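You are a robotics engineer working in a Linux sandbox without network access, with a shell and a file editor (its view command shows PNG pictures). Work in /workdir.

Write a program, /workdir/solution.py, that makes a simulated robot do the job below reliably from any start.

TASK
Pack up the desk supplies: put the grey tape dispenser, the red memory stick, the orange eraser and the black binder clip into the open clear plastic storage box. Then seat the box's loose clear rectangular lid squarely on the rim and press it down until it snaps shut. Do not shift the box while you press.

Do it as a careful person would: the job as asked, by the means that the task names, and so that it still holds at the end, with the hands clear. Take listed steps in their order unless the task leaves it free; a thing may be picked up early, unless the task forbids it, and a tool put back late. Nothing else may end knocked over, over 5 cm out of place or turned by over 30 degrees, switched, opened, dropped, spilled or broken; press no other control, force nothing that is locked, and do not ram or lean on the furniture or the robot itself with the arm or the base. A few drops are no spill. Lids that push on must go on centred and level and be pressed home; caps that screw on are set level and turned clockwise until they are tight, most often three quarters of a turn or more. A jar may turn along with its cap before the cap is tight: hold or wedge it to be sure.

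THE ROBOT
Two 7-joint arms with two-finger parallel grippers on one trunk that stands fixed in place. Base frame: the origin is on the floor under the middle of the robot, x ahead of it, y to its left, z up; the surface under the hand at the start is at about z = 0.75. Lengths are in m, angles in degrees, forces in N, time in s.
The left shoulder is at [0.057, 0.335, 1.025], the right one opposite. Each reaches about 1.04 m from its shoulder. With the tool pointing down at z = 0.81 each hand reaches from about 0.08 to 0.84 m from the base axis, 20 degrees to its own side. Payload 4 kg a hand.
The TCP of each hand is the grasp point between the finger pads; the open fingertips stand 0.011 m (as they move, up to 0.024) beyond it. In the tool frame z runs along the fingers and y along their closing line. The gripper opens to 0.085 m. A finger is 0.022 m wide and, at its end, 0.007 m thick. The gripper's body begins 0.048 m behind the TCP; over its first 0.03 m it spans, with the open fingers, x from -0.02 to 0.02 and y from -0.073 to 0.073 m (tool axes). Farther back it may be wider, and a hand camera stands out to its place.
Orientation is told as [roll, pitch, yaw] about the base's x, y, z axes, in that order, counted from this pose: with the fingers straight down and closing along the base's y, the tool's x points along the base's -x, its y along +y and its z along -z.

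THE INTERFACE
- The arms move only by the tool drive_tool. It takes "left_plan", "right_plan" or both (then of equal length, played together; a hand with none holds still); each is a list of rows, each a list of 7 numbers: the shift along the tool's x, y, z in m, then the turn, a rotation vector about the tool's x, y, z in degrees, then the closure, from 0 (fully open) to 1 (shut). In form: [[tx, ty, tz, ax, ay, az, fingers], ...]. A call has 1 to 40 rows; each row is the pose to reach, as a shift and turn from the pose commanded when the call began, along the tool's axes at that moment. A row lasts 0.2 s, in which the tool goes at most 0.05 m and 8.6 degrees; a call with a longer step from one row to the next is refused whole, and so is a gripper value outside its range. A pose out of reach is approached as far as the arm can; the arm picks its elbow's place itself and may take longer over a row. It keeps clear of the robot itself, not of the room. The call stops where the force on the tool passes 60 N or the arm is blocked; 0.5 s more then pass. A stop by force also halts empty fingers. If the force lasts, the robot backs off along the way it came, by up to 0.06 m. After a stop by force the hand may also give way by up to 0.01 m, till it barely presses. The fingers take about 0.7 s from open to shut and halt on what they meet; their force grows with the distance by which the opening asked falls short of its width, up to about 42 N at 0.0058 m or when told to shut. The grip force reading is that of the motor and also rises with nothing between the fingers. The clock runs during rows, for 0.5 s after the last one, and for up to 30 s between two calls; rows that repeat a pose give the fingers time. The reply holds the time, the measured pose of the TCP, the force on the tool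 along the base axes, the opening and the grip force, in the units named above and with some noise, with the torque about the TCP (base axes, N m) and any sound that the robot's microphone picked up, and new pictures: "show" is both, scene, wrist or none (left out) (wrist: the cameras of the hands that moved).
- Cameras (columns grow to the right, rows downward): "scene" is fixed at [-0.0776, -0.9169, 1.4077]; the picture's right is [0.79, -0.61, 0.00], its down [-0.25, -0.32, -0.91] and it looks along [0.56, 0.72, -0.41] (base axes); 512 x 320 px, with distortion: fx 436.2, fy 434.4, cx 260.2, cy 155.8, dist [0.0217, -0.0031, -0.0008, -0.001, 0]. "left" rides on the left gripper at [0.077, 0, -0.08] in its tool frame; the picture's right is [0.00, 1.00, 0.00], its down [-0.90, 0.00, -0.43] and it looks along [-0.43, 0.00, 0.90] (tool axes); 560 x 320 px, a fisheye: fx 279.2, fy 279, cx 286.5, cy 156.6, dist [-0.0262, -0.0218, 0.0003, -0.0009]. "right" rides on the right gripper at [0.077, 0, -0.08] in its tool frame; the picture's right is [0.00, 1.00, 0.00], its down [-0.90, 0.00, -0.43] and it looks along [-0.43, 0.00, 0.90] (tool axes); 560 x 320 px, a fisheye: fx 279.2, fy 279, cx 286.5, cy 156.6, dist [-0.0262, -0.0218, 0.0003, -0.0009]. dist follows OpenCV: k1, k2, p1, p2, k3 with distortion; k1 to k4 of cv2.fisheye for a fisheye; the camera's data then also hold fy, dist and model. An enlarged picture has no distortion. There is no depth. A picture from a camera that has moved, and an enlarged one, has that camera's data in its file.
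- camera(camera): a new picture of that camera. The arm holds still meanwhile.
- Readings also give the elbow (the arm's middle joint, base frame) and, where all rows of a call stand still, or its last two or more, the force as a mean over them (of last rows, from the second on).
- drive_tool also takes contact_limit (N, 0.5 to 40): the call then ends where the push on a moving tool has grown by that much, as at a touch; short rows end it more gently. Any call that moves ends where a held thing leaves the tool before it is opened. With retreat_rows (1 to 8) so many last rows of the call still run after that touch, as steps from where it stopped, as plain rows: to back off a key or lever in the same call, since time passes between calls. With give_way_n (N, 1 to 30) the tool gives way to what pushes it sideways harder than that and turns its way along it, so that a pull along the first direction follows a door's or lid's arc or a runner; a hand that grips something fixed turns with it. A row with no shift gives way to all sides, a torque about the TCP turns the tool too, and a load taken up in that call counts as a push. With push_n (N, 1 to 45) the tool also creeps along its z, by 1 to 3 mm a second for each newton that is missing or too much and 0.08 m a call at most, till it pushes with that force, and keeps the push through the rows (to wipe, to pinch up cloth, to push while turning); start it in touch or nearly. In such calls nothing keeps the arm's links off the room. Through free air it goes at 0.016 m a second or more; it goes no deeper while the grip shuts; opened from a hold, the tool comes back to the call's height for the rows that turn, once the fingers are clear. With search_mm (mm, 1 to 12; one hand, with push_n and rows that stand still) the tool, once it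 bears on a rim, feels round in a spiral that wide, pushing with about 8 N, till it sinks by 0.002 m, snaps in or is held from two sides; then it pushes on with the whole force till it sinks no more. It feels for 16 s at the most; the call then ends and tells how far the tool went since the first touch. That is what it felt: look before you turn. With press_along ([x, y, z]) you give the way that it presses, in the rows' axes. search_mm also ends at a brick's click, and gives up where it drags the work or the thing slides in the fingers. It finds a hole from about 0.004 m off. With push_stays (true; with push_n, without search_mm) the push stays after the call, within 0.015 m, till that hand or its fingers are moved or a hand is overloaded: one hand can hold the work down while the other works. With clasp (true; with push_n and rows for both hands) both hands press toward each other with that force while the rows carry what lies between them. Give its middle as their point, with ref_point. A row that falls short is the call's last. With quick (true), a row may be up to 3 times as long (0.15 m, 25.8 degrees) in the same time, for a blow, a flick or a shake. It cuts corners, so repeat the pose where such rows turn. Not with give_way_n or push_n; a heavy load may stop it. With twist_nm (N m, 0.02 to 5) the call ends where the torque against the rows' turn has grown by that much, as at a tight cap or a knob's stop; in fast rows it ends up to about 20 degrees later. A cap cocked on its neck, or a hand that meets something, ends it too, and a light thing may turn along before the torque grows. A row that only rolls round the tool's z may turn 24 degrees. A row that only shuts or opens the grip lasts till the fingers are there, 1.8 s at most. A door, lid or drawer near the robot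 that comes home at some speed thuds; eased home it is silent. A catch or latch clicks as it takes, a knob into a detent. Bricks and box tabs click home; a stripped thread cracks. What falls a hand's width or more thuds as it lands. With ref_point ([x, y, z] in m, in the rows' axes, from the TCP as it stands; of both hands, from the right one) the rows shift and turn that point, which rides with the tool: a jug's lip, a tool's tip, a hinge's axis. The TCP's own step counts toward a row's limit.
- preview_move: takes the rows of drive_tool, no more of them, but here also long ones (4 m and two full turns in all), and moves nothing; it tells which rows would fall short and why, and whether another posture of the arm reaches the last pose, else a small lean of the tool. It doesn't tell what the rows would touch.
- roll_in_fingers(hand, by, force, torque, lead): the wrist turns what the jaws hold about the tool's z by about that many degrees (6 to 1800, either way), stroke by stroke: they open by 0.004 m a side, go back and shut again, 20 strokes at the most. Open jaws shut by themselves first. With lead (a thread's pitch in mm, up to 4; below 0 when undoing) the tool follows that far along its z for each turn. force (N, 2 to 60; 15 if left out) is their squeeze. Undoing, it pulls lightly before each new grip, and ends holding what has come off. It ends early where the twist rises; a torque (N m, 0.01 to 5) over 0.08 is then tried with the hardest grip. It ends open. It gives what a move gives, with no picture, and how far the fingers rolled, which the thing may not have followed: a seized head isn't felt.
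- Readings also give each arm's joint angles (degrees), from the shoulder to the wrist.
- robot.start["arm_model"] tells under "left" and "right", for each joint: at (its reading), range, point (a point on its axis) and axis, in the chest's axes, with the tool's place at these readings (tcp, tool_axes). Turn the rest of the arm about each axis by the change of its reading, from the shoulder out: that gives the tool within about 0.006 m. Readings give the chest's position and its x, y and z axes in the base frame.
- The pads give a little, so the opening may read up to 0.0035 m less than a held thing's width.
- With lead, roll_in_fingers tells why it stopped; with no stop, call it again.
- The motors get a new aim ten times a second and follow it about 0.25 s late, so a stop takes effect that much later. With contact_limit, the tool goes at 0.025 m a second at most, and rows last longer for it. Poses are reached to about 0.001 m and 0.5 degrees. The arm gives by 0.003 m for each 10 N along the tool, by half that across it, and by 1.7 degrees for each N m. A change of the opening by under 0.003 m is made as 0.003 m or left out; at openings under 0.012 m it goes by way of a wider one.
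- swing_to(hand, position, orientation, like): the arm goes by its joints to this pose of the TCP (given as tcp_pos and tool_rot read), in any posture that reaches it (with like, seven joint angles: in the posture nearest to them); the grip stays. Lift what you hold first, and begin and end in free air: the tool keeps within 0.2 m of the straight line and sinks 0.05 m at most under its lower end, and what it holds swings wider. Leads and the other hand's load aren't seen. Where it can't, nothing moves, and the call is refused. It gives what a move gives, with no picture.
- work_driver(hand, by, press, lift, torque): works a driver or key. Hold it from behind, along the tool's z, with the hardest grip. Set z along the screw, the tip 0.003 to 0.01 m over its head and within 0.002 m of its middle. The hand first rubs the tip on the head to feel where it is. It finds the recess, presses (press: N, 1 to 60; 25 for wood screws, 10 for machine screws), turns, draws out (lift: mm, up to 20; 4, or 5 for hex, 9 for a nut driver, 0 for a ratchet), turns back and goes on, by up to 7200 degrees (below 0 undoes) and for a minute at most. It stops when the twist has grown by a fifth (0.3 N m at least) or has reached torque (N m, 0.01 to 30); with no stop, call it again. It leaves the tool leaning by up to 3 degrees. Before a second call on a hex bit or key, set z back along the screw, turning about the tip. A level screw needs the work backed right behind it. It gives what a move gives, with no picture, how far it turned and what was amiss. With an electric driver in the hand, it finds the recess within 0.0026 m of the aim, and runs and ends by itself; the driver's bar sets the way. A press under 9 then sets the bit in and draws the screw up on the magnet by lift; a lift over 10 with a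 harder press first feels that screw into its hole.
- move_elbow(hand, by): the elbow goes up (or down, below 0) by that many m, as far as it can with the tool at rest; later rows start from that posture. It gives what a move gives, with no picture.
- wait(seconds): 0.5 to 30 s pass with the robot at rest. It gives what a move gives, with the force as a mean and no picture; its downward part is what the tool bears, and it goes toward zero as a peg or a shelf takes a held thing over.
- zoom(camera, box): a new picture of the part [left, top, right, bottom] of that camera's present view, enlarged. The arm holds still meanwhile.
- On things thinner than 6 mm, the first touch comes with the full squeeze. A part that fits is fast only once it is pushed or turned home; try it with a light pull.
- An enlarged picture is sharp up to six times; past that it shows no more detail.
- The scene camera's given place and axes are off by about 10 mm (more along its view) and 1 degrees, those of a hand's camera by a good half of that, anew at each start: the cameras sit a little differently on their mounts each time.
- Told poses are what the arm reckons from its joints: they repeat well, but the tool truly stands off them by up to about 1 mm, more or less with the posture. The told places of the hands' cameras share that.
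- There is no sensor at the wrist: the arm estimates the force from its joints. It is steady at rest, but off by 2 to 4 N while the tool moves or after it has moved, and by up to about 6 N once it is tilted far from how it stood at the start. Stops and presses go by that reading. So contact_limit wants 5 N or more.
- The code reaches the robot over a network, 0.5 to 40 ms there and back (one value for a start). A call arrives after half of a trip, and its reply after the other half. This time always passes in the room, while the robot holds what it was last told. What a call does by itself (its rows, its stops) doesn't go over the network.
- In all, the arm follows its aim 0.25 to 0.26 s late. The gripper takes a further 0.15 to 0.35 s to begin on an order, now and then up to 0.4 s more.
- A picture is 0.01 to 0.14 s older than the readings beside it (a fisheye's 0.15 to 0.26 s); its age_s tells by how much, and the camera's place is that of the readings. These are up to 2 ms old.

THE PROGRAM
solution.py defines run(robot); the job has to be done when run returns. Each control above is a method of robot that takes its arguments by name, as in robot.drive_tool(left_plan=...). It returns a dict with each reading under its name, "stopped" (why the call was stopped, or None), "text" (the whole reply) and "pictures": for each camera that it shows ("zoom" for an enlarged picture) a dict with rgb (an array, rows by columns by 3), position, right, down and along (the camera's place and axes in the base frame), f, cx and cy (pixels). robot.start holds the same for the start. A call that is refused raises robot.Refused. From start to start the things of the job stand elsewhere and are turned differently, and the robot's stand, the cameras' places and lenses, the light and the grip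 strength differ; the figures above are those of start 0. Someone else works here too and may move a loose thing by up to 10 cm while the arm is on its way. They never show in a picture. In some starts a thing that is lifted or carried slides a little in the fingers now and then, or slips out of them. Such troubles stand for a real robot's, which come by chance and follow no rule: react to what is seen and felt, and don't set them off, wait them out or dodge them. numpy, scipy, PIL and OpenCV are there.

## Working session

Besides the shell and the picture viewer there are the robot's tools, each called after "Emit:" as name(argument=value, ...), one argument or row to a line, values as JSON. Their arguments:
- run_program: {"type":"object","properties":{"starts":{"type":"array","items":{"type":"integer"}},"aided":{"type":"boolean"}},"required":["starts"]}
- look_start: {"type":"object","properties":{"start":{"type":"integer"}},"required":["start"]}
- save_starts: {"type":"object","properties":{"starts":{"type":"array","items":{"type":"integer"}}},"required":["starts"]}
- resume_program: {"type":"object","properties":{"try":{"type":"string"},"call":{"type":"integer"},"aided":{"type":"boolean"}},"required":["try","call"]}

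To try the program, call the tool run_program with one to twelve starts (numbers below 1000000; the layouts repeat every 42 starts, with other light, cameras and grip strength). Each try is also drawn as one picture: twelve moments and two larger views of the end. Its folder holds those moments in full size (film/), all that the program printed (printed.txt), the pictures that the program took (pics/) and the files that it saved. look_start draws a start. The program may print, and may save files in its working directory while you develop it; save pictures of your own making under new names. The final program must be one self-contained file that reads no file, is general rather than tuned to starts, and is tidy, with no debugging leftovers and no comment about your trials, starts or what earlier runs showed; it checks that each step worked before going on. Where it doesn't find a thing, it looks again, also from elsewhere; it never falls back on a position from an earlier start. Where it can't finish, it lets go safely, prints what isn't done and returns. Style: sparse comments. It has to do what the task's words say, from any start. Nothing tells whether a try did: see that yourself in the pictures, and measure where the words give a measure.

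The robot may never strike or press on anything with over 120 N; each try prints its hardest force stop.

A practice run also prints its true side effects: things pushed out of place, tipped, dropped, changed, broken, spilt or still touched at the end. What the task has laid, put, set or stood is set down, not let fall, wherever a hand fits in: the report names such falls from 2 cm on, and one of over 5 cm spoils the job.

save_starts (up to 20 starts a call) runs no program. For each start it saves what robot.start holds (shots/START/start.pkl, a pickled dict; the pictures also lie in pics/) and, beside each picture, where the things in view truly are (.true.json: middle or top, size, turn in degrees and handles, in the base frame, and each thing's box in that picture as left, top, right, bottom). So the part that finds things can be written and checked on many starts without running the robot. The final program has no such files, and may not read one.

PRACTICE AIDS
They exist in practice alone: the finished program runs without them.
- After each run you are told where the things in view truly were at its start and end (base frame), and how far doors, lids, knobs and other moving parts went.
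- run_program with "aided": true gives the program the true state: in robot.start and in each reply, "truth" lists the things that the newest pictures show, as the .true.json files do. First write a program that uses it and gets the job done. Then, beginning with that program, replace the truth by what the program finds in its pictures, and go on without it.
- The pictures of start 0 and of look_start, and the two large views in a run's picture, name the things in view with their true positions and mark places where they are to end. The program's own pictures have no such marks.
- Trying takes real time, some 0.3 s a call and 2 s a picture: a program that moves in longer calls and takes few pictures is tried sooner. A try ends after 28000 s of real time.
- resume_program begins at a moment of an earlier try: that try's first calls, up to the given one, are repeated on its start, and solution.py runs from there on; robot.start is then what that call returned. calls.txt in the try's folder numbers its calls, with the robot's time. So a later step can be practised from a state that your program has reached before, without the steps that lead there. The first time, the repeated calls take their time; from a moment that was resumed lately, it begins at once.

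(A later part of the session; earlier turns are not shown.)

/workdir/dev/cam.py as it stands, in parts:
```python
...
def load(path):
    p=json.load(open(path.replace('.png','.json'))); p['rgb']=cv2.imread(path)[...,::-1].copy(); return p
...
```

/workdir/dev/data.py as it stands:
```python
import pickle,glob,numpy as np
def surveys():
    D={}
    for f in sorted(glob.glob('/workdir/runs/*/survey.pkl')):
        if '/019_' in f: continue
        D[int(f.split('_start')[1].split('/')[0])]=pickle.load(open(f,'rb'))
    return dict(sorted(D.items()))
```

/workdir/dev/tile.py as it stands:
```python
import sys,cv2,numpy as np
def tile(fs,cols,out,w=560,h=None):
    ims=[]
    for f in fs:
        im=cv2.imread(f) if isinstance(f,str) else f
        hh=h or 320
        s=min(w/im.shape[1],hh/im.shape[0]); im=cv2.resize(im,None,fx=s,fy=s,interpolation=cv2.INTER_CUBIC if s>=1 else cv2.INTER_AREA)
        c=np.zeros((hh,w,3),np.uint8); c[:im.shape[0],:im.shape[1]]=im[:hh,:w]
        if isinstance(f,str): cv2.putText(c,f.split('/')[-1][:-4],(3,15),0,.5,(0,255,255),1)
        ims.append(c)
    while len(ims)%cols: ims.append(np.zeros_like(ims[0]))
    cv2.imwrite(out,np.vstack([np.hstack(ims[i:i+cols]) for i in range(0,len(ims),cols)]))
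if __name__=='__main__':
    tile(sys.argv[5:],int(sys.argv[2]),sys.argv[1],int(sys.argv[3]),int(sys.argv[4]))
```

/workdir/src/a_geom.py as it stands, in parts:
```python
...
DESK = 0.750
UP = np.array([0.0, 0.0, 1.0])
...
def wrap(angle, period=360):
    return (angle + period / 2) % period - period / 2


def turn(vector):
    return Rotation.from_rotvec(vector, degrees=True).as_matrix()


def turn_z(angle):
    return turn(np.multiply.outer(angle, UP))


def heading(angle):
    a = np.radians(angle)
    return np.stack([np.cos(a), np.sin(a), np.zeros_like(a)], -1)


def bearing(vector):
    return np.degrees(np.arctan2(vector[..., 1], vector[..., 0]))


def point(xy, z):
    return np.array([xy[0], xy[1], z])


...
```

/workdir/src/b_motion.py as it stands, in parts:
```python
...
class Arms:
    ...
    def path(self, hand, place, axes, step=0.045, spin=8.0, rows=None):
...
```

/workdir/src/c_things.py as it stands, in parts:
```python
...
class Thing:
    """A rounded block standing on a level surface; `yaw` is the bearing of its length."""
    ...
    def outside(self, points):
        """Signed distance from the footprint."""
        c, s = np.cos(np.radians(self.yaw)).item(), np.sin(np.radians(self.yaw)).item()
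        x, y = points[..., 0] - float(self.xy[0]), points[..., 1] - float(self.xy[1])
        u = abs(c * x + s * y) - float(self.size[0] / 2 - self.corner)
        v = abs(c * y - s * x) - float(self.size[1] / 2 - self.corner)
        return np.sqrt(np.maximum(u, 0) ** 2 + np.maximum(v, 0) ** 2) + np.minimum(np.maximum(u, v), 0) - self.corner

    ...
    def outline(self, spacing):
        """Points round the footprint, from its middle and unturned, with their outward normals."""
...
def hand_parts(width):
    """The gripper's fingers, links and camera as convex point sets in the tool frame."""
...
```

```bash
cd /workdir && cat > src/d_vision.py <<'EOF'

# ---------------------------------------------------------------- seeing

class View:
    """A hand camera's picture; `mount` (shift, then turn) corrects the camera's told place."""

    def __init__(self, picture, mount, hidden=()):
        self.picture, self.mount = picture, np.array(mount)
        self.told_axes = np.array([picture["right"], picture["down"], picture["along"]], float).T
        self.told_place = np.array(picture["position"], float)
        self.focal = np.array([picture["f"], picture.get("fy", picture["f"])])
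        self.middle = np.array([picture["cx"], picture["cy"]])
        self.angles = np.linspace(0, 1.25, 2000)
        self.radii = self.angles * (1 + sum(k * self.angles ** (2 * i + 2) for i, k in enumerate(picture["dist"])))
        rgb = np.asarray(picture["rgb"])
        rows, columns = np.indices(rgb.shape[:2])
        blind = (np.hypot(columns - self.middle[0], rows - self.middle[1]) > 0.93 * self.focal[0]).astype(np.uint8)
        for part in hidden:
            ahead = part[(part - self.told_place) @ self.told_axes[:, 2] > 0.02]
            if len(ahead) > 2:
                cv2.fillConvexPoly(blind, cv2.convexHull(self.project(ahead).astype(np.int32)), 1)
        margin = 9 if self.mount.any() else 31
        blind = cv2.dilate(blind, np.ones((margin, margin), np.uint8)) > 0
        self.colour = np.log(rgb.astype(np.float32) + 6)
        self.colour -= self.desk_colour(self.colour[~blind])
        self.colour[blind] = np.nan

    @staticmethod
    def desk_colour(pixels):
        light = pixels[pixels[:, 1] > np.percentile(pixels[:, 1], 80) - 0.5]
        warmth = light[:, 0] - light[:, 2]
        low, high = np.percentile(warmth, (45, 90))
        return np.median(light[(warmth >= low) & (warmth <= high)], 0)

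    def camera(self, mount=None):
        mount = self.mount if mount is None else mount
        return self.told_place + self.told_axes @ mount[:3], self.told_axes @ turn(mount[3:])

    def project(self, points):
        place, axes = self.camera()
        local = (points - place) @ axes
        off = np.hypot(local[..., 0], local[..., 1]) + 1e-12
        radius = np.interp(np.arctan2(off, local[..., 2]), self.angles, self.radii, right=3.0)
        return local[..., :2] * (radius / off)[..., None] * self.focal + self.middle

    def on_level(self, pixels, z, mount=None):
        place, axes = self.camera(mount)
        flat = (pixels - self.middle) / self.focal
        radius = np.linalg.norm(flat, axis=-1, keepdims=True) + 1e-12
        angle = np.interp(radius, self.radii, self.angles)
        rays = np.concatenate([flat / radius * np.sin(angle), np.cos(angle)], -1) @ axes.T
        return place + rays * ((z - place[2]) / rays[..., 2])[..., None]

    def sample(self, points):
        """Log colours relative to the desk's at a 2-d array of points; NaN where nothing is seen."""
        pixels = self.project(points).astype(np.float32)
        return cv2.remap(self.colour, pixels, None, cv2.INTER_LINEAR, borderValue=(np.nan,) * 3)


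def grid(centre, half, step, z, yaw=0.0):
    """Points on a level, indexed [along the yaw, across it]."""
    u, v = (np.arange(-round(h / step), round(h / step) + 1) * step for h in np.broadcast_to(half, 2))
    return point(centre, z) + u[:, None, None] * heading(yaw) + v[None, :, None] * heading(yaw + 90.0)


def plastic(colour):
    """Rises where the bluish clear plastic covers what lies behind it."""
    return colour[..., 2] - 0.5 * colour[..., 0]


def search_outline(view, shape, centre, half, step=0.005):
    """The pose within `half` of `centre` at which the shape's outline stands out most."""
    border = int(0.16 / step)
    levels = [grid(centre, np.add(half, border * step), step, z) for z in (shape.top, shape.foot)]
    images = [plastic(view.sample(level)) for level in levels]
    inner = levels[0][border:-border, border:-border]
    to_camera = (view.camera()[0] - inner).astype(np.float32)

    def shifted(image, offset):
        i, j = border + np.rint(offset[:2] / step).astype(int)
        return image[i:i + inner.shape[0], j:j + inner.shape[1]]

    best, found = -1.0, None
    for yaw in range(0, 180, 3):
        points, normals = (part @ turn_z(float(yaw)).T for part in shape.outline(0.022))
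        score = np.zeros(inner.shape[:2], np.float32)
        for spot, normal in zip(points, normals):
            steps = [shifted(image, spot - (0.006 + inset) * normal) - shifted(image, spot + (0.006 - inset) * normal)
                     for image, inset in zip(images, (0.0, BOX_TAPER * (shape.name == BOX.name)))]
            beyond = to_camera @ normal.astype(np.float32) > spot @ normal
            score += np.nan_to_num(np.clip(np.where(beyond, steps[1], steps[0]), -0.04, 0.08))
        if score.max() > best:
            best, found = score.max(), shape.at(inner.reshape(-1, 3)[score.argmax()], yaw)
    return found


def outline_edges(view, thing, reach):
    """Pixels and heights of the edge found within `reach` of the thing's outline, and how many were sought."""
    points, normals = (part @ turn_z(thing.yaw).T for part in thing.outline(0.007))
    points += point(thing.xy, thing.top)
    count = len(points)
    beyond = ((view.camera()[0] - points) * normals).sum(1) > -0.005
    if thing.name == BOX.name:
        points, normals = points[~beyond], normals[~beyond]
    else:
        points[:, 2] -= np.where(beyond, thing.size[2], 0.001)
    pixel = (view.camera()[0][2] - thing.top) / view.focal[0]
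    offsets = np.arange(-reach - 3 * pixel, reach + 3 * pixel, pixel / 3)
    lines = points[:, None] + offsets[:, None] * normals[:, None]
    tangents = np.cross(UP, normals)[:, None]
    profiles = np.mean([plastic(view.sample(lines + t * tangents)) for t in np.linspace(-0.003, 0.003, 5)], 0)
    slopes = -ndimage.gaussian_filter1d(profiles, 3.0, axis=1, order=1, mode="nearest", truncate=3.0)[:, 8:-8] * 7.5
    seen = np.isfinite(slopes).all(1)
    slopes, points, normals = slopes[seen], points[seen], normals[seen]
    peak = slopes.argmax(1)
    inner = np.clip(peak, 1, slopes.shape[1] - 2)
    before, top, after = (slopes[np.arange(len(peak)), inner + k] for k in (-1, 0, 1))
    clear = (peak == inner) & (top > 0.025)
    shift = offsets[8 + inner] + pixel / 3 * 0.5 * (after - before) / np.maximum(2 * top - before - after, 1e-9)
    edge = (points + shift[:, None] * normals)[clear]
    return view.project(edge), edge[:, 2], count


def fit_outline(views, thing, calibrate=False):
    """Refines the thing's pose on its edges in the views, and if asked the camera's mount as well.

    Returns the thing and the share of its outline that was found where it should be."""
    swell = 0.0
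    for reach in (0.016, 0.008, 0.004, 0.003):
        edges = [outline_edges(view, thing, reach) for view in views]
        if sum(len(heights) for _, heights, _ in edges) < 20:
            return thing, 0.0
        mount = views[0].mount

        def misfit(values):
            trial = thing.at(values[:2] / 1000, values[2])
            trial_mount = np.append(values[4:7] / 1000, values[7:]) if calibrate else None
            gaps = [trial.outside(view.on_level(pixels, heights, trial_mount)) * 1000 - values[3]
                    for view, (pixels, heights, _) in zip(views, edges)]
            return np.concatenate(gaps + [values[3:] * (0.5, 0.1, 0.1, 0.1, 1, 1, 1)[:len(values) - 3]])

        start = [*thing.xy * 1000, thing.yaw, swell] + ([*mount[:3] * 1000, *mount[3:]] if calibrate else [])
        fit = least_squares(misfit, start, loss="cauchy", f_scale=reach * 150, x_scale="jac", max_nfev=30)
        thing, swell = thing.at(fit.x[:2] / 1000, fit.x[2]), fit.x[3]
        for view in views if calibrate else ():
            view.mount = np.append(fit.x[4:7] / 1000, fit.x[7:])
    fit_outline.last = fit
    return thing, float((abs(fit.fun) < 1.0).sum() / sum(count for _, _, count in edges))

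EOF
cat > dev/common.py <<'EOF'
import sys,time,os; sys.path.insert(0,'/workdir/dev')
exec(''.join(open('/workdir/src/'+f).read() for f in sorted(os.listdir('/workdir/src')) if f.endswith('.py')))
from data import surveys
from tile import tile
def mkview(v,mount=np.zeros(6),w=0.085):
    p,R=v['pose']; return View(v['pic'],mount,[q@R.T+p for q in hand_parts(w)])
def true(v,k):
    t=v['truth']['box lid' if k is LID else k.name]; return k.at(t['centre'],t['yaw']+(90 if k is CLIP else 0))
def err(a,b): return np.round(np.append((a.xy-b.xy)*1000,wrap(a.yaw-b.yaw,180)),1)
EOF
cat > dev/t_cal.py <<'EOF'
exec(open('/workdir/dev/common.py').read())
np.set_printoptions(suppress=True,linewidth=200,precision=1)
D=surveys(); M={}
for s,V in D.items():
    txt=f'{s:2d}'
    for h,tag,K in (('left','lid',LID),('right','box',BOX)):
        t0=time.time()
        sv=mkview([v for v in V if v['hand']==h][0])
        g=search_outline(sv,K,(0.72,0.25 if h=='left' else -0.1),(0.27,0.3)); t1=time.time()-t0
        vs=[mkview(v) for v in V if v['hand']==h and v['tag']==tag]
        T=true(V[-1],K)
        f,q=fit_outline(vs,g,True); fit=fit_outline.last
        M[s,h]=vs[0].mount
        per=[fit_outline([v],f)[0] for v in vs+[mkview([v for v in V if v['hand']==h][0],vs[0].mount)]]
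        sp=np.abs([np.append((p.xy-f.xy)*1000,wrap(p.yaw-f.yaw,180)) for p in per])
        txt+=f' | {err(g,T)} fit {err(f,T)} q{q:.2f} sw{fit.x[3]:4.1f} mad{np.median(abs(fit.fun)):.2f} m{fit.x[4:]} spread{sp[:4].max(0)} {sp[4]}'
    print(txt.replace(' | ','\n   '))
import pickle; pickle.dump(M,open('/workdir/dev/mounts.pkl','wb')); print(t1)
EOF
OMP_NUM_THREADS=1 python3 dev/t_cal.py
```

```text
 0
   [-5.  0.  0.] fit [-0.8  0.1  2.2] q0.86 sw 0.9 mad0.14 m[-0.8 -0.5 -4.6  0.2  0.1 -2.4] spread[0.1 0.3 0.1] [1.9 3.8 0.1]
   [7. 6. 2.] fit [-0.6  0.9 -0.4] q0.87 sw 1.2 mad0.19 m[ 2.9  6.5 -3.1  0.1  0.   0.2] spread[0.1 0.3 0.1] [1.8 0.5 0.1]
 1
   [ 5. -5.  0.] fit [-1.2  0.8  3.4] q0.86 sw 0.9 mad0.13 m[-5.7  4.3 -6.  -0.3  0.4 -3.2] spread[0.1 0.1 0. ] [2.6 9.7 0.1]
   [4. 7. 1.] fit [-0.5 -0.5 -0.1] q0.79 sw 1.3 mad0.14 m[-1.  -0.4  8.  -0.4  0.4 -0.1] spread[0.3 0.1 0.1] [0.4 1.  0. ]
 2
   [ 5. 10.  0.] fit [-0.4 -1.2  0.7] q0.82 sw 1.0 mad0.21 m[ 5.4 -2.5 12.5  0.   0.5 -0.9] spread[0.3 0.4 0.2] [0.6 2.2 0.1]
   [ -4. -10.   1.] fit [-1.4 -2.3 -0.3] q0.78 sw 1.1 mad0.17 m[-1.  -2.5 -9.   0.2 -0.6 -0.3] spread[0.1 0.1 0.1] [0.1 1.1 0.2]
 3
   [ 0. -5.  0.] fit [ 1.7  1.  -2.4] q0.86 sw 0.7 mad0.17 m[-1.4 -0.9 -6.3 -0.1  0.   2.5] spread[0.3 0.2 0.1] [1.1 5.  0.1]
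   [9. 6. 2.] fit [-0.1  0.1 -2.8] q0.83 sw 0.7 mad0.16 m[ 0.1  4.7 -0.1 -0.1  0.7  2.8] spread[0.1 0.1 0.1] [8.8 3.7 0.2]
 4
   [  0. -10.   0.] fit [ 0.2 -1.5  3.7] q0.82 sw 1.1 mad0.19 m[-7.5 -1.3  8.6  0.3  0.2 -3.8] spread[0.2 0.5 0.1] [2.7 9.1 0.2]
   [-5.  0. -2.] fit [ 0.3 -2.2  3.8] q0.80 sw 1.1 mad0.17 m[  0.7  -0.6 -10.7   0.3   0.5  -3.5] spread[0.1 0.1 0.1] [11.5  7.9  0. ]
 5
   [-5.  0.  0.] fit [-0.6 -0.2 -0.3] q0.85 sw 0.7 mad0.20 m[  3.7  -2.6 -10.6   0.1  -0.1   0.1] spread[0.2 0.3 0.1] [0.3 1.3 0.1]
   [ 4. 14.  2.] fit [-1.  -0.7  0.2] q0.81 sw 0.8 mad0.15 m[ 3.6  1.1  5.7 -0.2  0.5 -0.1] spread[0.2 0.1 0.1] [0.8 1.  0.1]
 6
   [0. 0. 0.] fit [0.2 0.8 0.1] q0.85 sw 0.3 mad0.26 m[-0.7  3.  -2.8  0.2  0.2  0.1] spread[0.4 0.3 0.1] [0.  0.1 0. ]
   [-2.  2. -3.] fit [1.6 0.1 9.1] q0.78 sw 0.6 mad0.21 m[-4.6 -2.9  3.   0.4  0.5 -9. ] spread[0.4 0.3 0.1] [ 5.  11.5  0.2]
 7
   [  5. -10.   0.] fit [ 0.2  0.3 -0. ] q0.81 sw 0.7 mad0.25 m[-3.  -4.   7.8 -0.3 -0.1 -0. ] spread[0.5 0.5 0.1] [0.8 0.5 0.1]
   [ 0.  4. -1.] fit [ 1.1  0.6 -0.7] q0.82 sw 0.9 mad0.23 m[ 2.  -4.5 -6.3 -0.6 -0.2  0.1] spread[0.3 0.3 0.1] [1.4 0.9 0.1]
 8
   [ 0.  0. -3.] fit [-0.2  1.3 -0.2] q0.87 sw 0.8 mad0.10 m[-5.2  1.5 -7.4  0.   0.6  0.2] spread[0.1 0.1 0.1] [0.  1.2 0.1]
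   [12. 16.  4.] fit [-0.6  1.3  1.2] q0.87 sw 0.7 mad0.13 m[ 1.6  7.2 -2.  -0.7  0.8 -0.6] spread[0.  0.1 0. ] [0. 0. 0.]
 9
   [ 0. -5.  0.] fit [-0.3 -1.   1.6] q0.87 sw 0.6 mad0.14 m[-1.   5.1  0.4  0.5  0.  -1.9] spread[0.1 0.1 0.1] [1.3 4.  0.1]
   [-5. -1.  0.] fit [ 0.8 -0.9 -0. ] q0.80 sw 1.2 mad0.15 m[-1.5 -0.6 -1.5  0.2  0.1 -0.1] spread[0.2 0.2 0.1] [1.9 1.2 0.1]
10
   [-10.   5.   0.] fit [-0.5  0.4  1.3] q0.85 sw 0.9 mad0.13 m[  1.2  -3.  -16.5   0.2   0.1  -1.2] spread[0.  0.1 0.1] [2.  3.8 0.2]
   [10.  3.  2.] fit [ 0.7 -0.2  0.3] q0.81 sw 0.8 mad0.16 m[ 0.7  3.5  2.9 -0.4  0.1 -0.2] spread[0.2 0.2 0.1] [1.8 0.2 0.1]
11
   [ 5. -5.  0.] fit [-1.1 -0.4 -0.2] q0.83 sw 0.7 mad0.25 m[-0.1  3.9  6.7  0.2 -0.3 -0.1] spread[0.3 0.3 0.1] [0.6 0.8 0.1]
   [2. 7. 0.] fit [-0.6  0.5 -0.3] q0.89 sw 1.3 mad0.18 m[ 2.4 10.4 -2.8  0.7 -0.   0.2] spread[0.3 0.1 0. ] [1.9 0.7 0. ]
0.21609210968017578
```

```bash
cd /workdir && cat > dev/t_cal.py <<'EOF'
exec(open('/workdir/dev/common.py').read())
np.set_printoptions(suppress=True,linewidth=200,precision=1)
D=surveys(); M={}; E=[]
for s,V in D.items():
    txt=f'{s:2d}'; F={}
    for h,tag,K in (('left','lid',LID),('right','box',BOX)):
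        sv=mkview([v for v in V if v['hand']==h][0])
        g=search_outline(sv,K,(0.72,0.25 if h=='left' else -0.1),(0.27,0.3))
        vs=[mkview(v) for v in V if v['hand']==h and v['tag']==tag]+[sv]
        T=true(V[-1],K)
        f,q=fit_outline(vs,g,True); fit=fit_outline.last
        M[s,h]=vs[0].mount; F[h]=f
        txt+=f' | {err(f,T)} q{q:.2f} sw{fit.x[3]:4.1f} roll{fit.x[9]:4.1f}'
    v=mkview([v for v in V if v['hand']=='left' and v['tag']=='box'][0],M[s,'left'])
    f,q=fit_outline([v],F['right'])
    v=mkview([v for v in V if v['hand']=='right' and v['tag']=='box'][1],M[s,'right'])
    f2,q2=fit_outline([v],F['left'])
    print(txt,'box by left',err(f,F['right']),round(q,2),'lid by right',err(f2,F['left']),round(q2,2))
import pickle; pickle.dump(M,open('/workdir/dev/mounts.pkl','wb'))
EOF
OMP_NUM_THREADS=1 python3 dev/t_cal.py
```

```text
 0 | [-0.7  0.2  0.1] q0.88 sw 0.7 roll-0.3 | [-0.6  0.9  0.2] q0.82 sw 1.0 roll-0.3 box by left [ 0.6 -0.8 -0.1] 0.86 lid by right [-2.2  0.9  0.1] 0.96
 1 | [-1.   1.2  0.1] q0.88 sw 0.5 roll 0.1 | [-0.7 -0.5 -0.3] q0.76 sw 0.9 roll 0.1 box by left [0.1 1.4 0.2] 0.94 lid by right [ 0.  -2.7 -0.1] 0.86
 2 | [-0.4 -1.2 -0. ] q0.84 sw 0.8 roll-0.2 | [-1.4 -2.2 -0.5] q0.71 sw 1.0 roll-0.2 box by left [0.9 1.1 0.2] 0.89 lid by right [-1.1 -2.2 -0.2] 0.89
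 3 | [1.6 0.8 0.2] q0.89 sw 0.6 roll 0.0 | [ 0.  -0.1  0.3] q0.75 sw 0.6 roll-0.3 box by left [ 2.6  0.6 -0.1] 0.96 lid by right [-3. -2. -0.] 0.86
 4 | [ 0.4 -1.1  0.5] q0.84 sw 0.6 roll-0.7 | [ 0.1 -2.   0.1] q0.75 sw 0.9 roll 0.1 box by left [0.7 0.7 0.7] 0.95 lid by right [-0.4 -2.9 -0.7] 0.82
 5 | [-0.6 -0.2  0.2] q0.87 sw 0.6 roll-0.5 | [-0.9 -0.6 -0. ] q0.75 sw 0.7 roll 0.2 box by left [ 0.7 -0.4  0.7] 1.01 lid by right [ 0.6 -3.2 -0.6] 0.84
 6 | [ 0.2  0.7 -0. ] q0.87 sw 0.5 roll 0.2 | [ 1.   0.4 -0.2] q0.74 sw 0.8 roll 0.2 box by left [-1.3  0.8  0.1] 0.98 lid by right [ 0.7 -0.4 -0. ] 1.01
 7 | [0.1 0.3 0. ] q0.80 sw 0.4 roll-0.1 | [ 1.1  0.7 -0.3] q0.76 sw 0.5 roll-0.2 box by left [-0.8  0.4  0.2] 1.0 lid by right [-0.1 -0.9  0. ] 0.73
 8 | [-0.2  1.3  0.4] q0.89 sw 0.7 roll-0.3 | [-0.6  1.3  0.7] q0.70 sw 0.6 roll-0.1 box by left [ 0.8 -0.4  0.1] 0.82 lid by right [-2.5 -2.8 -0.1] 0.78
 9 | [-0.2 -0.8  0.2] q0.88 sw 0.3 roll-0.5 | [ 0.8 -0.9 -0.2] q0.74 sw 1.1 roll-0.0 box by left [-0.3  0.1  0.4] 0.95 lid by right [ 1.6  0.  -0.5] 0.95
10 | [-0.4  0.5 -0. ] q0.87 sw 0.5 roll 0.2 | [ 0.7 -0.2  0.4] q0.70 sw 0.8 roll-0.3 box by left [-0.1  0.2 -0.1] 0.92 lid by right [ 0.9 -1.7 -0.1] 0.95
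11 | [-1.1 -0.5  0.2] q0.85 sw 0.4 roll-0.5 | [-0.6  0.5  0.1] q0.78 sw 1.3 roll-0.2 box by left [ 0.2 -1.1  0.3] 0.94 lid by right [ 0.6  1.  -0.2] 0.99
```

```bash
cd /workdir && cat >> src/d_vision.py <<'EOF'

def redness(colour):
    return colour[..., 0] - colour[..., 1]


def yellowness(colour):
    return colour[..., 1] - colour[..., 2]


def desk_like(colour):
    return (abs(redness(colour)) < 0.12) & (abs(yellowness(colour) + 0.01) < 0.12) & (colour[..., 1] > -0.65)


def patch_masks(kind, colour, step):
    """Masks that may hold the item's telling patch of colour."""
    red, yellow, light = redness(colour), yellowness(colour), colour[..., 1]
    if kind.name == STICK.name:
        return [(red > level) & (yellow < 0.15) for level in (0.5, 0.32)]
    if kind.name == ERASER.name:
        return [(red > level / 2) & (yellow > level) for level in (0.55, 0.35)]
    if kind.name == TAPE.name:
        masks = [(yellow > level) & (red < 0.08) & (light > -0.7) for level in (0.2, 0.13)]
        reach = np.ones((int(0.03 / step),) * 2, np.uint8)
        return [mask | (cv2.dilate(mask.astype(np.uint8), reach) > 0) & (light > 0.45) & (yellow > -0.05) for mask in masks]
    reach = np.ones((int(0.045 / step),) * 2, np.uint8)
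    around = cv2.morphologyEx(np.nan_to_num(light, nan=-3), cv2.MORPH_CLOSE, reach)
    return [(light < around - level) & (red < 0.2) for level in (0.95, 0.75, 0.55)]


# Each item's patch: length, width, height seen at, and its middle's place along the item.
PATCH = {STICK.name: (0.051, 0.019, 0.009, -0.007), ERASER.name: (0.038, 0.022, 0.010, -0.011),
         TAPE.name: (0.124, 0.020, 0.060, 0.0), CLIP.name: (0.032, 0.020, 0.012, -0.0165)}


def find_item(view, kind, centre, half, step=0.001, foot=DESK):
    """The item within `half` of `centre` and how badly it matches (0 to 1), or None."""
    length, width, height, middle = PATCH[kind.name]
    level = grid(centre, half, step, foot + height)
    colour = view.sample(level)
    colour = cv2.GaussianBlur(colour, None, 0.0008 / step)
    unseen, on_desk = np.isnan(colour[..., 0]), desk_like(colour)
    best = None
    for mask in patch_masks(kind, colour, step):
        mask = cv2.morphologyEx(mask.astype(np.uint8), cv2.MORPH_CLOSE, np.ones((3, 3), np.uint8))
        for contour in cv2.findContours(mask, cv2.RETR_EXTERNAL, cv2.CHAIN_APPROX_NONE)[0]:
            if not 0.3 < cv2.contourArea(contour) * step ** 2 / (length * width) < 2.6:
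                continue
            blob = cv2.drawContours(np.zeros_like(mask), [contour], 0, 1, -1)
            spots = level[blob > 0][:, :2]
            spread, directions = np.linalg.eigh(np.cov(spots.T))
            along = spots @ directions[:, 1]
            xy = spots.mean(0) + directions[:, 1] * (np.percentile(along, (2, 98)).mean() - along.mean())
            sizes = np.sqrt(12 * spread[::-1])
            ring = cv2.dilate(blob, np.ones((2 * int(0.012 / step) + 1,) * 2, np.uint8)) > blob
            badness = (abs(np.log(sizes[0] / length)) * 2 + abs(np.log(sizes[1] / width)) * 0.8
                       + abs(1 - len(spots) * step ** 2 / sizes.prod()) * 2 + unseen[ring].mean() * 2)
            if kind.name == CLIP.name:
                badness += 1.3 * max(0.0, 0.75 - on_desk[ring].mean())
            if badness < (best[1] if best else 1.0):
                best = kind.at(xy, bearing(directions[:, 1]) + 90 * (kind.name == CLIP.name), foot), badness
    if best is None or not middle:
        return best
    item, badness = best
    own = (width if kind.name == CLIP.name else length) / 2
    ends = [view.sample(grid(item.xy + (own + 0.009) * heading(yaw)[:2], (0.004, 0.016), 0.001, foot + 0.007, yaw))
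            for yaw in (item.yaw, item.yaw + 180)]
    detail = [np.nan_to_num(np.sort(abs(np.diff(end[..., 1].mean(0), 2)))[-8:].mean()) for end in ends]
    yaw = item.yaw + 180 * (detail[1] > detail[0])
    return kind.at(item.xy - middle * heading(yaw)[:2], yaw, foot), badness

EOF
cat > dev/t_items.py <<'EOF'
exec(open('/workdir/dev/common.py').read())
import pickle
np.set_printoptions(suppress=True,linewidth=200,precision=1)
D=surveys(); M=pickle.load(open('/workdir/dev/mounts.pkl','rb'))
for s,V in D.items():
    txt=f'{s:2d}'; t2=''
    for K in (CLIP,STICK,ERASER,TAPE):
        v=[v for v in V if v['tag']==K.name][0]; T=true(v,K); vw=mkview(v,M[s,v['hand']])
        r=find_item(vw,K,T.xy,0.17)
        txt+=f' | {err(r[0],T)} {"F" if abs(wrap(r[0].yaw-T.yaw))>90 and K is not TAPE else ""} b{r[1]:.2f}' if r else ' | NONE'
        for v in V[:2]:
            t0=time.time()
            r=find_item(mkview(v,M[s,v['hand']]),K,(0.68,0.0),(0.3,0.62),0.002); t1=time.time()-t0
            t2+=f' {K.name[0]}{v["hand"][0]}:'+(f'{np.hypot(*err(r[0],T)[:2]):.0f}/{r[1]:.2f}' if r else '-')
    print(txt); print('      ',t2)
print(t1)
EOF
OMP_NUM_THREADS=1 python3 dev/t_items.py
```

```text
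 0 | [-1.  -2.2 -1.1]  b0.08 | [-1.2 -0.4 -0.2]  b0.07 | [-1.2  1.1  0.2]  b0.14 | [-3.3 -3.5 -0.4]  b0.17
        bl:207/0.83 br:757/0.89 ml:2/0.13 mr:3/0.12 el:5/0.49 er:- tl:- tr:-
 1 | [-2.8  2.5 -8.9]  b0.20 | [-2.3  1.2 -0.1]  b0.04 | [-1.7  0.8  0.7]  b0.28 | [11.9  5.9  0.4]  b0.47
        bl:2/0.10 br:2/0.49 ml:2/0.06 mr:5/0.27 el:- er:- tl:- tr:5/0.54
 2 | [-1.3 -1.4 -0.2]  b0.20 | [-1.2 -0.8  0.1]  b0.06 | [-1.5 -1.9  1.7]  b0.26 | [ 2.2 -3.1  0.3]  b0.08
        bl:2/0.24 br:7/0.45 ml:2/0.10 mr:4/0.08 el:4/0.52 er:2/0.44 tl:- tr:4/0.16
 3 | [2.1 0.6 1. ]  b0.25 | [ 1.8  0.6 -0. ]  b0.07 | [-0.1  1.9  0.8]  b0.35 | [ 0.4 -1.3 -0.7]  b0.24
        bl:462/0.55 br:27/0.34 ml:1/0.05 mr:8/0.63 el:- er:- tl:4/0.91 tr:12/0.63
 4 | [-1.5 -0.2 -3.5]  b0.12 | [ 0.6 -0.2  1.2]  b0.04 | [ 0.  -1.6 -0.9]  b0.21 | [-10.5   5.9   0. ]  b0.41
        bl:4/0.33 br:7/0.33 ml:4/0.08 mr:4/0.22 el:10/0.53 er:- tl:- tr:12/0.57
 5 | [-0.5 -0.4  0.9]  b0.32 | [-0.  -0.2  0.5]  b0.06 | [-2.3 -0.4  0.4]  b0.26 | [-11.   12.7  -2.4]  b0.95
        bl:5/0.52 br:32/0.39 ml:2/0.08 mr:4/0.17 el:- er:- tl:24/0.85 tr:-
 6 | [-1.4  1.5 -6. ]  b0.28 | [ 1.3  0.6 -0.1]  b0.04 | [0.5 0.8 0.1]  b0.24 | [ 7.   0.6 -0.5]  b0.15
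        bl:809/0.89 br:- ml:1/0.09 mr:3/0.88 el:5/0.46 er:0/0.50 tl:- tr:-
 7 | [-0.2  3.5  0.7]  b0.11 | [ 0.5 -0.   0.4]  b0.06 | [ 1.6 -0.3  0.8]  b0.20 | [ 4.  -3.8 -0.4]  b0.14
        bl:3/0.29 br:10/0.43 ml:0/0.04 mr:2/0.23 el:- er:- tl:- tr:6/0.95
 8 | [-0.8  4.3  1.4]  b0.09 | [0.2 1.1 0.3]  b0.07 | [-0.6  0.7  1.1]  b0.21 | [4.4 2.8 0.2]  b0.14
        bl:390/0.71 br:7/0.25 ml:1/0.09 mr:6/0.26 el:1/0.38 er:2/0.32 tl:- tr:17/0.62
 9 | [-0.4 -0.5  0.1]  b0.17 | [-0.2 -0.6  0. ]  b0.06 | [ 0.1 -0.   0. ]  b0.21 | [-3.8 -2.8 -0.5]  b0.15
        bl:396/0.21 br:26/0.25 ml:2/0.07 mr:3/0.27 el:5/0.50 er:1/0.32 tl:- tr:4/0.63
10 | [-3.2 -0.6  3.9]  b0.31 | [-0.3 -0.1 -0.5]  b0.06 | [-0.   0.4  1.3]  b0.14 | [2.1 4.  0.3]  b0.11
        bl:5/0.36 br:15/0.85 ml:- mr:2/0.14 el:- er:1/0.30 tl:- tr:-
11 | [-0.4 -1.1  0.4]  b0.36 | [-0.8 -1.  -0.1]  b0.06 | [-0.7  0.   0.4]  b0.21 | [-11.5  -2.9  -0.3]  b0.31
        bl:2/0.26 br:3/0.56 ml:3/0.10 mr:2/0.06 el:- er:1/0.41 tl:- tr:-
0.03258013725280762
```

```bash
cd /workdir && cat > dev/v1.py <<'EOF'
exec(open('/workdir/dev/common.py').read())
import pickle
D=surveys(); M=pickle.load(open('/workdir/dev/mounts.pkl','rb'))
ims=[]
def show(c): return np.clip(np.nan_to_num(np.exp(c),nan=0.0)*[170,160,140],0,255).astype(np.uint8)[...,::-1].copy()
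for s in (0,3,9):
    for v in D[s][:2]:
        vw=mkview(v,M[s,v['hand']]); c=vw.sample(grid((0.68,0),(0.3,0.62),0.002,0.76))
        im=show(c)
        for K,col in ((CLIP,(255,0,0)),(TAPE,(0,255,0))):
            r=find_item(vw,K,(0.68,0.0),(0.3,0.62),0.002)
            if r: cv2.circle(im,(int((r[0].xy[1]+0.62)/0.002),int((r[0].xy[0]-0.38)/0.002)),20,col,1)
        ims.append(im[::-1,::-1])
tile(ims,2,'/workdir/viz/a.png',621,301)
ims=[]
for s,V in D.items():
    v=[v for v in V if v['tag']==TAPE.name][0]; T=true(v,TAPE); vw=mkview(v,M[s,v['hand']])
    c=vw.sample(grid(T.xy,(0.05,0.1),0.001,0.81,T.yaw+90))
    ims.append(np.hstack([show(c),cv2.applyColorMap(np.clip(np.nan_to_num(yellowness(c))*400+80,0,255).astype(np.uint8),cv2.COLORMAP_JET)]))
    print(s,np.round([yellowness(c[50,k]) for k in range(40,170,12)],2),np.round(np.median(redness(c[50,40:160])),2))
a=cv2.imread('/workdir/viz/a.png'); tile(ims,3,'/workdir/viz/b.png',414,101); cv2.imwrite('/workdir/viz/a.png',np.vstack([a,cv2.imread('/workdir/viz/b.png')]))
EOF
python3 dev/v1.py
```

```text
0 [-0.14  0.2   0.19  0.21  0.29  0.29  0.27  0.22  0.25  0.25  0.26] 0.01
1 [-0.05  0.21  0.16  0.17  0.27  0.26  0.22  0.23  0.2   0.21  0.24] -0.02
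2 [-0.02  0.25  0.22  0.19  0.28  0.28  0.24  0.24  0.24  0.23  0.24] -0.02
3 [-0.05  0.26  0.19  0.17  0.26  0.27  0.21  0.23  0.21  0.19  0.07] -0.02
4 [-0.14  0.18 -0.    0.23  0.29  0.33  0.13  0.25  0.27  0.26  0.27] 0.02
5 [-0.04  0.26  0.09  0.16  0.27  0.26  0.23  0.1   0.1   0.13  0.1 ] -0.02
6 [-0.03  0.18  0.15  0.22  0.28  0.27  0.25  0.26  0.26  0.26  0.27] -0.0
7 [-0.06  0.23  0.19  0.2   0.32  0.31  0.24  0.26  0.27  0.24  0.26] 0.0
8 [-0.07  0.19  0.08  0.2   0.29  0.29  0.26  0.25  0.26  0.26  0.28] -0.01
9 [-0.11  0.17  0.2   0.23  0.29  0.27  0.28  0.25  0.23  0.25  0.23] -0.01
10 [-0.11  0.2   0.2   0.19  0.29  0.28  0.24  0.25  0.24  0.23  0.24] -0.01
11 [-0.08  0.23  0.23  0.25  0.33  0.33  0.31  0.3   0.27  0.26  0.27] 0.02
```

View /workdir/viz/a.png

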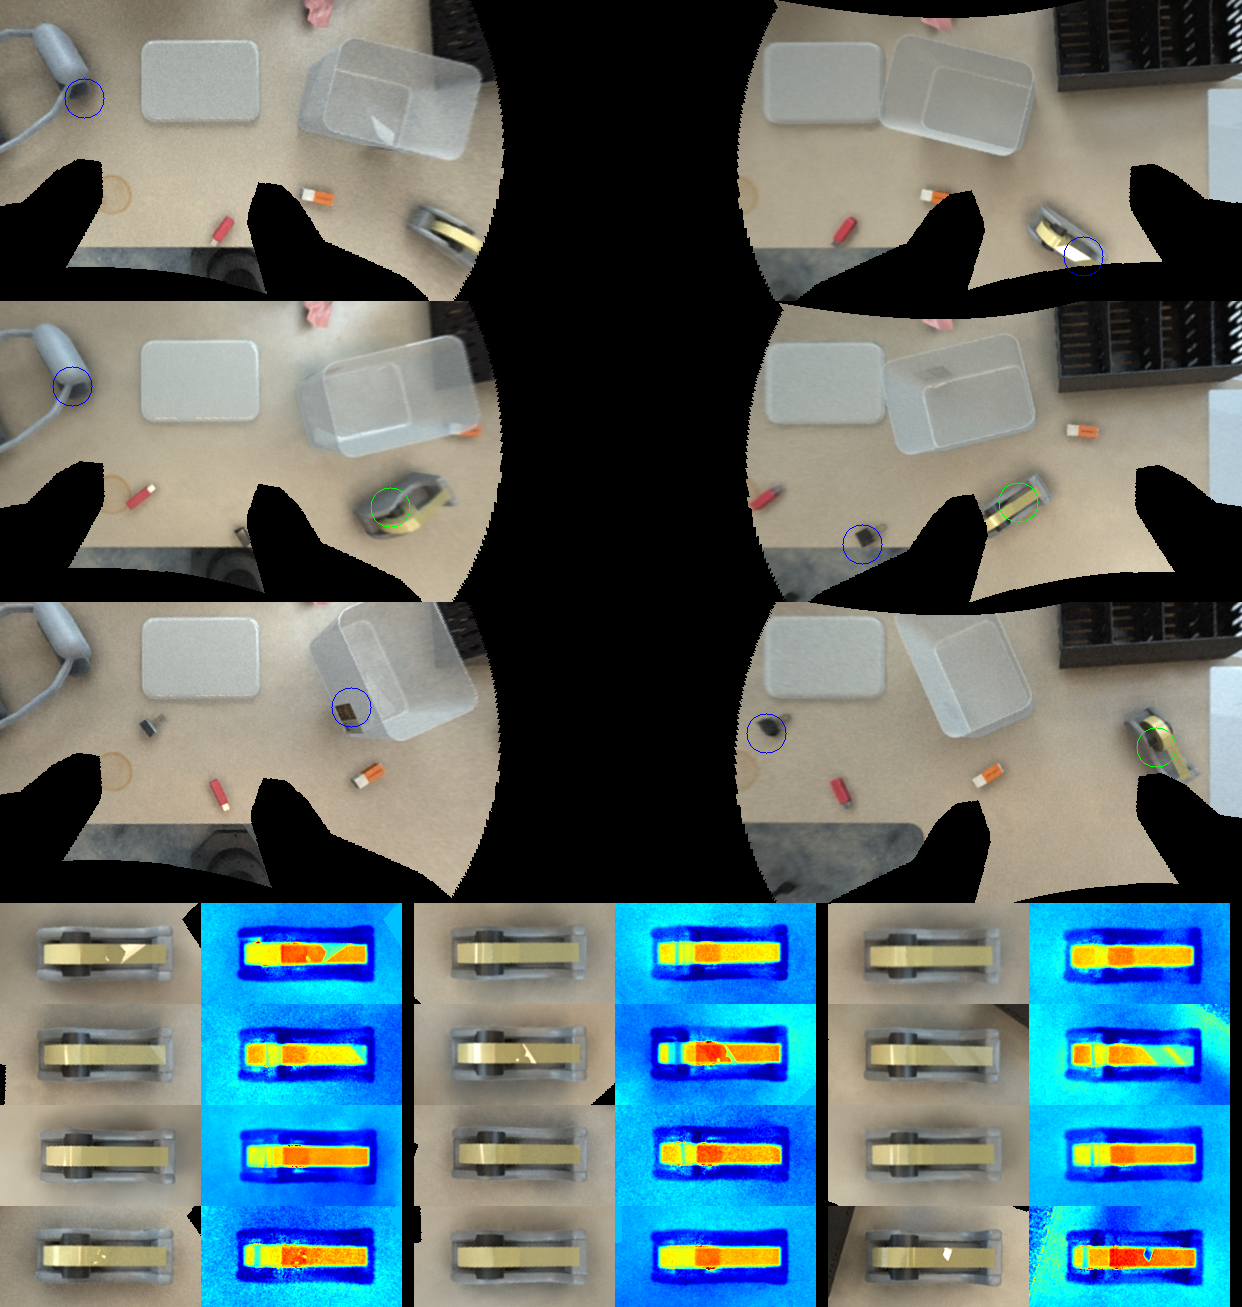

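```bash
cd /workdir && python3 - <<'EOF'
s=open('src/d_vision.py').read()
i=s.index('def patch_masks')
s=s[:i]+'''def patch_masks(kind, colour, step):
    """Masks that may hold the small item's telling patch of colour."""
    red, yellow, light = redness(colour), yellowness(colour), colour[..., 1]
    if kind.name == STICK.name:
        return [(red > level) & (yellow < 0.15) for level in (0.5, 0.32)]
    if kind.name == ERASER.name:
        return [(red > level / 2) & (yellow > level) for level in (0.55, 0.35)]
    around = cv2.morphologyEx(np.nan_to_num(light, nan=-3), cv2.MORPH_CLOSE, np.ones((int(0.045 / step),) * 2, np.uint8))
    return [(light < around - level) & (red < 0.2) for level in (0.95, 0.75, 0.55)]


# The patch at each small item's rear end: its longer and shorter side, and the height it is seen at.
PATCH = {STICK.name: (0.051, 0.019, 0.009), ERASER.name: (0.038, 0.022, 0.010), CLIP.name: (0.032, 0.020, 0.012)}


def find_patches(view, kind, centre, half, step):
    length, width, height = PATCH[kind.name]
    crosswise = kind.name == CLIP.name
    level = grid(centre, half, step, DESK + height)
    colour = cv2.GaussianBlur(view.sample(level), None, 0.0008 / step)
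    unseen, on_desk = np.isnan(colour[..., 0]), desk_like(colour)
    for mask in patch_masks(kind, colour, step):
        mask = cv2.morphologyEx(mask.astype(np.uint8), cv2.MORPH_CLOSE, np.ones((3, 3), np.uint8))
        for contour in cv2.findContours(mask, cv2.RETR_EXTERNAL, cv2.CHAIN_APPROX_NONE)[0]:
            if not 0.3 < cv2.contourArea(contour) * step ** 2 / (length * width) < 2.6:
                continue
            blob = cv2.drawContours(np.zeros_like(mask), [contour], 0, 1, -1)
            spots = level[blob > 0][:, :2]
            spread, directions = np.linalg.eigh(np.cov(spots.T))
            sizes = np.sqrt(12 * spread[::-1])
            ring = cv2.dilate(blob, np.ones((2 * int(0.012 / step) + 1,) * 2, np.uint8)) > blob
            badness = (2 * abs(np.log(sizes[0] / length)) + 0.8 * abs(np.log(sizes[1] / width))
                       + 2 * abs(1 - len(spots) * step ** 2 / sizes.prod()) + 2 * unseen[ring].mean())
            if crosswise:
                inside = colour[blob > 0]
                badness += (1.5 * max(0.0, 0.8 - on_desk[ring].mean()) + 5 * max(0.0, np.median(redness(inside)) + 0.02)
                            + 2 * max(0.0, np.median(inside[:, 1]) + 0.8))
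            if badness < 1:
                xy, yaw, own = spots.mean(0), bearing(directions[:, 1 - crosswise]), sizes[int(crosswise)]
                yaw += 180 * (end_detail(view, xy, yaw + 180, own) > end_detail(view, xy, yaw, own))
                yield kind.at(xy + (kind.size[0] - own) / 2 * heading(yaw)[:2], yaw, DESK), badness


def end_detail(view, xy, yaw, length):
    """How much fine detail (a plug, a bare end, handles) lies just beyond one end of a patch."""
    beyond = grid(xy + (length / 2 + 0.009) * heading(yaw)[:2], (0.004, 0.016), 0.001, DESK + 0.007, yaw)
    return np.sort(np.nan_to_num(abs(np.diff(view.sample(beyond)[..., 1].mean(0), 2))))[-8:].mean()


def find_dispenser(view, centre, half, step, yaws):
    """The best match of a yellow strip of tape in a bluish grey frame."""
    level = grid(centre, np.add(half, 0.08), step, DESK + 0.058)
    colour = view.sample(level)
    yellow = np.nan_to_num(np.clip(yellowness(colour), -0.2, 0.28) * (redness(colour) < 0.15))
    window = grid((0, 0), 0.085, step, 0.0)
    matches = []
    for yaw in yaws:
        body, strip = (Thing("", size, yaw=yaw).outside(window) for size in ((0.142, 0.055, 0), (0.120, 0.019, 0)))
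        strip, frame, beyond = (cv2.filter2D(yellow, -1, (part / part.sum()).astype(np.float32), borderType=cv2.BORDER_CONSTANT)
                                for part in (strip < 0, (body < 0) & (strip > 0.003), (body > 0) & (body < 0.008)))
        match = np.minimum((strip - 1.3 * frame + 0.3 * beyond) / 0.38, strip / 0.16)
        matches.append((TAPE.at(level.reshape(-1, 3)[match.argmax()], yaw), 1.8 * max(0.0, 1 - match.max()), match.max()))
    return max(matches, key=lambda found: found[2])[:2]


def find_item(view, kind, centre, half, step):
    """Sightings of the item within `half` of `centre`, each with how badly it matches (0 to 1), best first."""
    if kind.name == TAPE.name:
        item, _ = find_dispenser(view, centre, half, 0.003, np.arange(0.0, 180, 6))
        found = [find_dispenser(view, item.xy, 0.01, step, item.yaw + np.arange(-5.0, 5.1, 1))]
    else:
        found = find_patches(view, kind, centre, half, step)
    return sorted((sighting for sighting in found if sighting[1] < 1), key=lambda sighting: sighting[1])

'''
open('src/d_vision.py','w').write(s)
s=open('dev/t_items.py').read()
s=s.replace("r=find_item(vw,K,T.xy,0.17)","r=(find_item(vw,K,T.xy,0.17,0.001)+[None])[0]").replace("r=find_item(mkview(v,M[s,v['hand']]),K,(0.68,0.0),(0.3,0.62),0.002)","r=(find_item(mkview(v,M[s,v['hand']]),K,(0.68,0.0),(0.3,0.62),0.002)+[None])[0]")
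open('dev/t_items.py','w').write(s)
EOF
OMP_NUM_THREADS=1 python3 dev/t_items.py
```

```text
 0 | [-1.1 -2.  -1.1]  b0.08 | [-1.5 -0.2 -0.2]  b0.07 | [-0.7  3.3  0.2]  b0.14 | [-3. -4.  0.]  b0.09
        bl:208/0.97 br:- ml:3/0.13 mr:3/0.12 el:1/0.49 er:- tl:45/0.79 tr:-
 1 | [-3.2  1.  -8.9]  b0.20 | [-2.4  1.2 -0.1]  b0.04 | [-4.8  1.1  0.7]  b0.28 | [4. 2. 1.]  b0.20
        bl:2/0.10 br:4/0.49 ml:2/0.06 mr:6/0.27 el:- er:- tl:- tr:5/0.45
 2 | [ 0.5 -1.9 -0.2]  b0.20 | [-1.1 -1.   0.1]  b0.06 | [0.5 0.  1.7]  b0.26 | [ 3. -3.  0.]  b0.11
        bl:2/0.24 br:8/0.45 ml:2/0.10 mr:4/0.08 el:1/0.52 er:2/0.44 tl:- tr:4/0.27
 3 | [ 3.  -1.3  1. ]  b0.25 | [ 1.6  0.9 -0. ]  b0.07 | [0.2 5.3 0.8]  b0.35 | [ 2. -4.  0.]  b0.22
        bl:461/0.70 br:23/0.34 ml:1/0.05 mr:10/0.63 el:- er:- tl:- tr:9/0.29
 4 | [-1.6 -0.3 -3.5]  b0.12 | [ 0.5 -0.2  1.2]  b0.04 | [-1.   0.8 -0.9]  b0.21 | [-4.  1.  0.]  b0.15
        bl:2/0.59 br:8/0.33 ml:4/0.08 mr:5/0.22 el:5/0.53 er:- tl:- tr:4/0.59
 5 | [ 1.5 -2.7  0.9]  b0.32 | [-0.2 -0.5  0.5]  b0.06 | [-1.1  2.   0.4]  b0.26 | [ 1. -3. -1.]  b0.37
        bl:4/0.54 br:32/0.47 ml:2/0.08 mr:4/0.17 el:- er:- tl:- tr:3/0.51
 6 | [-0.8  0.8 -6. ]  b0.28 | [ 1.   0.5 -0.1]  b0.04 | [-2.   1.9  0.1]  b0.24 | [7. 0. 0.]  b0.10
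        bl:- br:- ml:1/0.09 mr:4/0.88 el:7/0.46 er:4/0.50 tl:- tr:9/0.90
 7 | [-0.3  3.4  0.7]  b0.11 | [0.3 0.1 0.4]  b0.06 | [ 1.9 -2.7  0.8]  b0.20 | [ 4. -4.  0.]  b0.11
        bl:1/0.29 br:12/0.43 ml:0/0.04 mr:3/0.23 el:- er:- tl:- tr:2/0.78
 8 | [-0.7  3.8  1.4]  b0.09 | [0.4 1.4 0.3]  b0.07 | [-3.1  0.1  1.1]  b0.21 | [5. 3. 0.]  b0.14
        bl:390/0.85 br:9/0.25 ml:2/0.09 mr:8/0.26 el:4/0.38 er:5/0.32 tl:- tr:8/0.36
 9 | [ 0.6 -1.8  0.1]  b0.17 | [ 0.  -0.5  0. ]  b0.06 | [-1.4  2.2  0. ]  b0.21 | [-4. -3. -1.]  b0.07
        bl:3/0.31 br:6/0.25 ml:2/0.07 mr:3/0.27 el:4/0.50 er:4/0.32 tl:- tr:3/0.62
10 | [-3.8 -0.8  3.9]  b0.31 | [-0.2  0.2 -0.5]  b0.06 | [-2.4  0.4  1.3]  b0.14 | [2. 4. 0.]  b0.10
        bl:3/0.40 br:14/0.95 ml:- mr:3/0.14 el:- er:2/0.30 tl:- tr:-
11 | [ 1.8 -3.3  0.4]  b0.36 | [-0.7 -0.7 -0.1]  b0.06 | [-1.3 -2.4  0.4]  b0.21 | [-6. -1.  0.]  b0.07
        bl:2/0.26 br:1/0.56 ml:3/0.10 mr:3/0.06 el:- er:5/0.41 tl:- tr:3/0.58
0.36550068855285645
```

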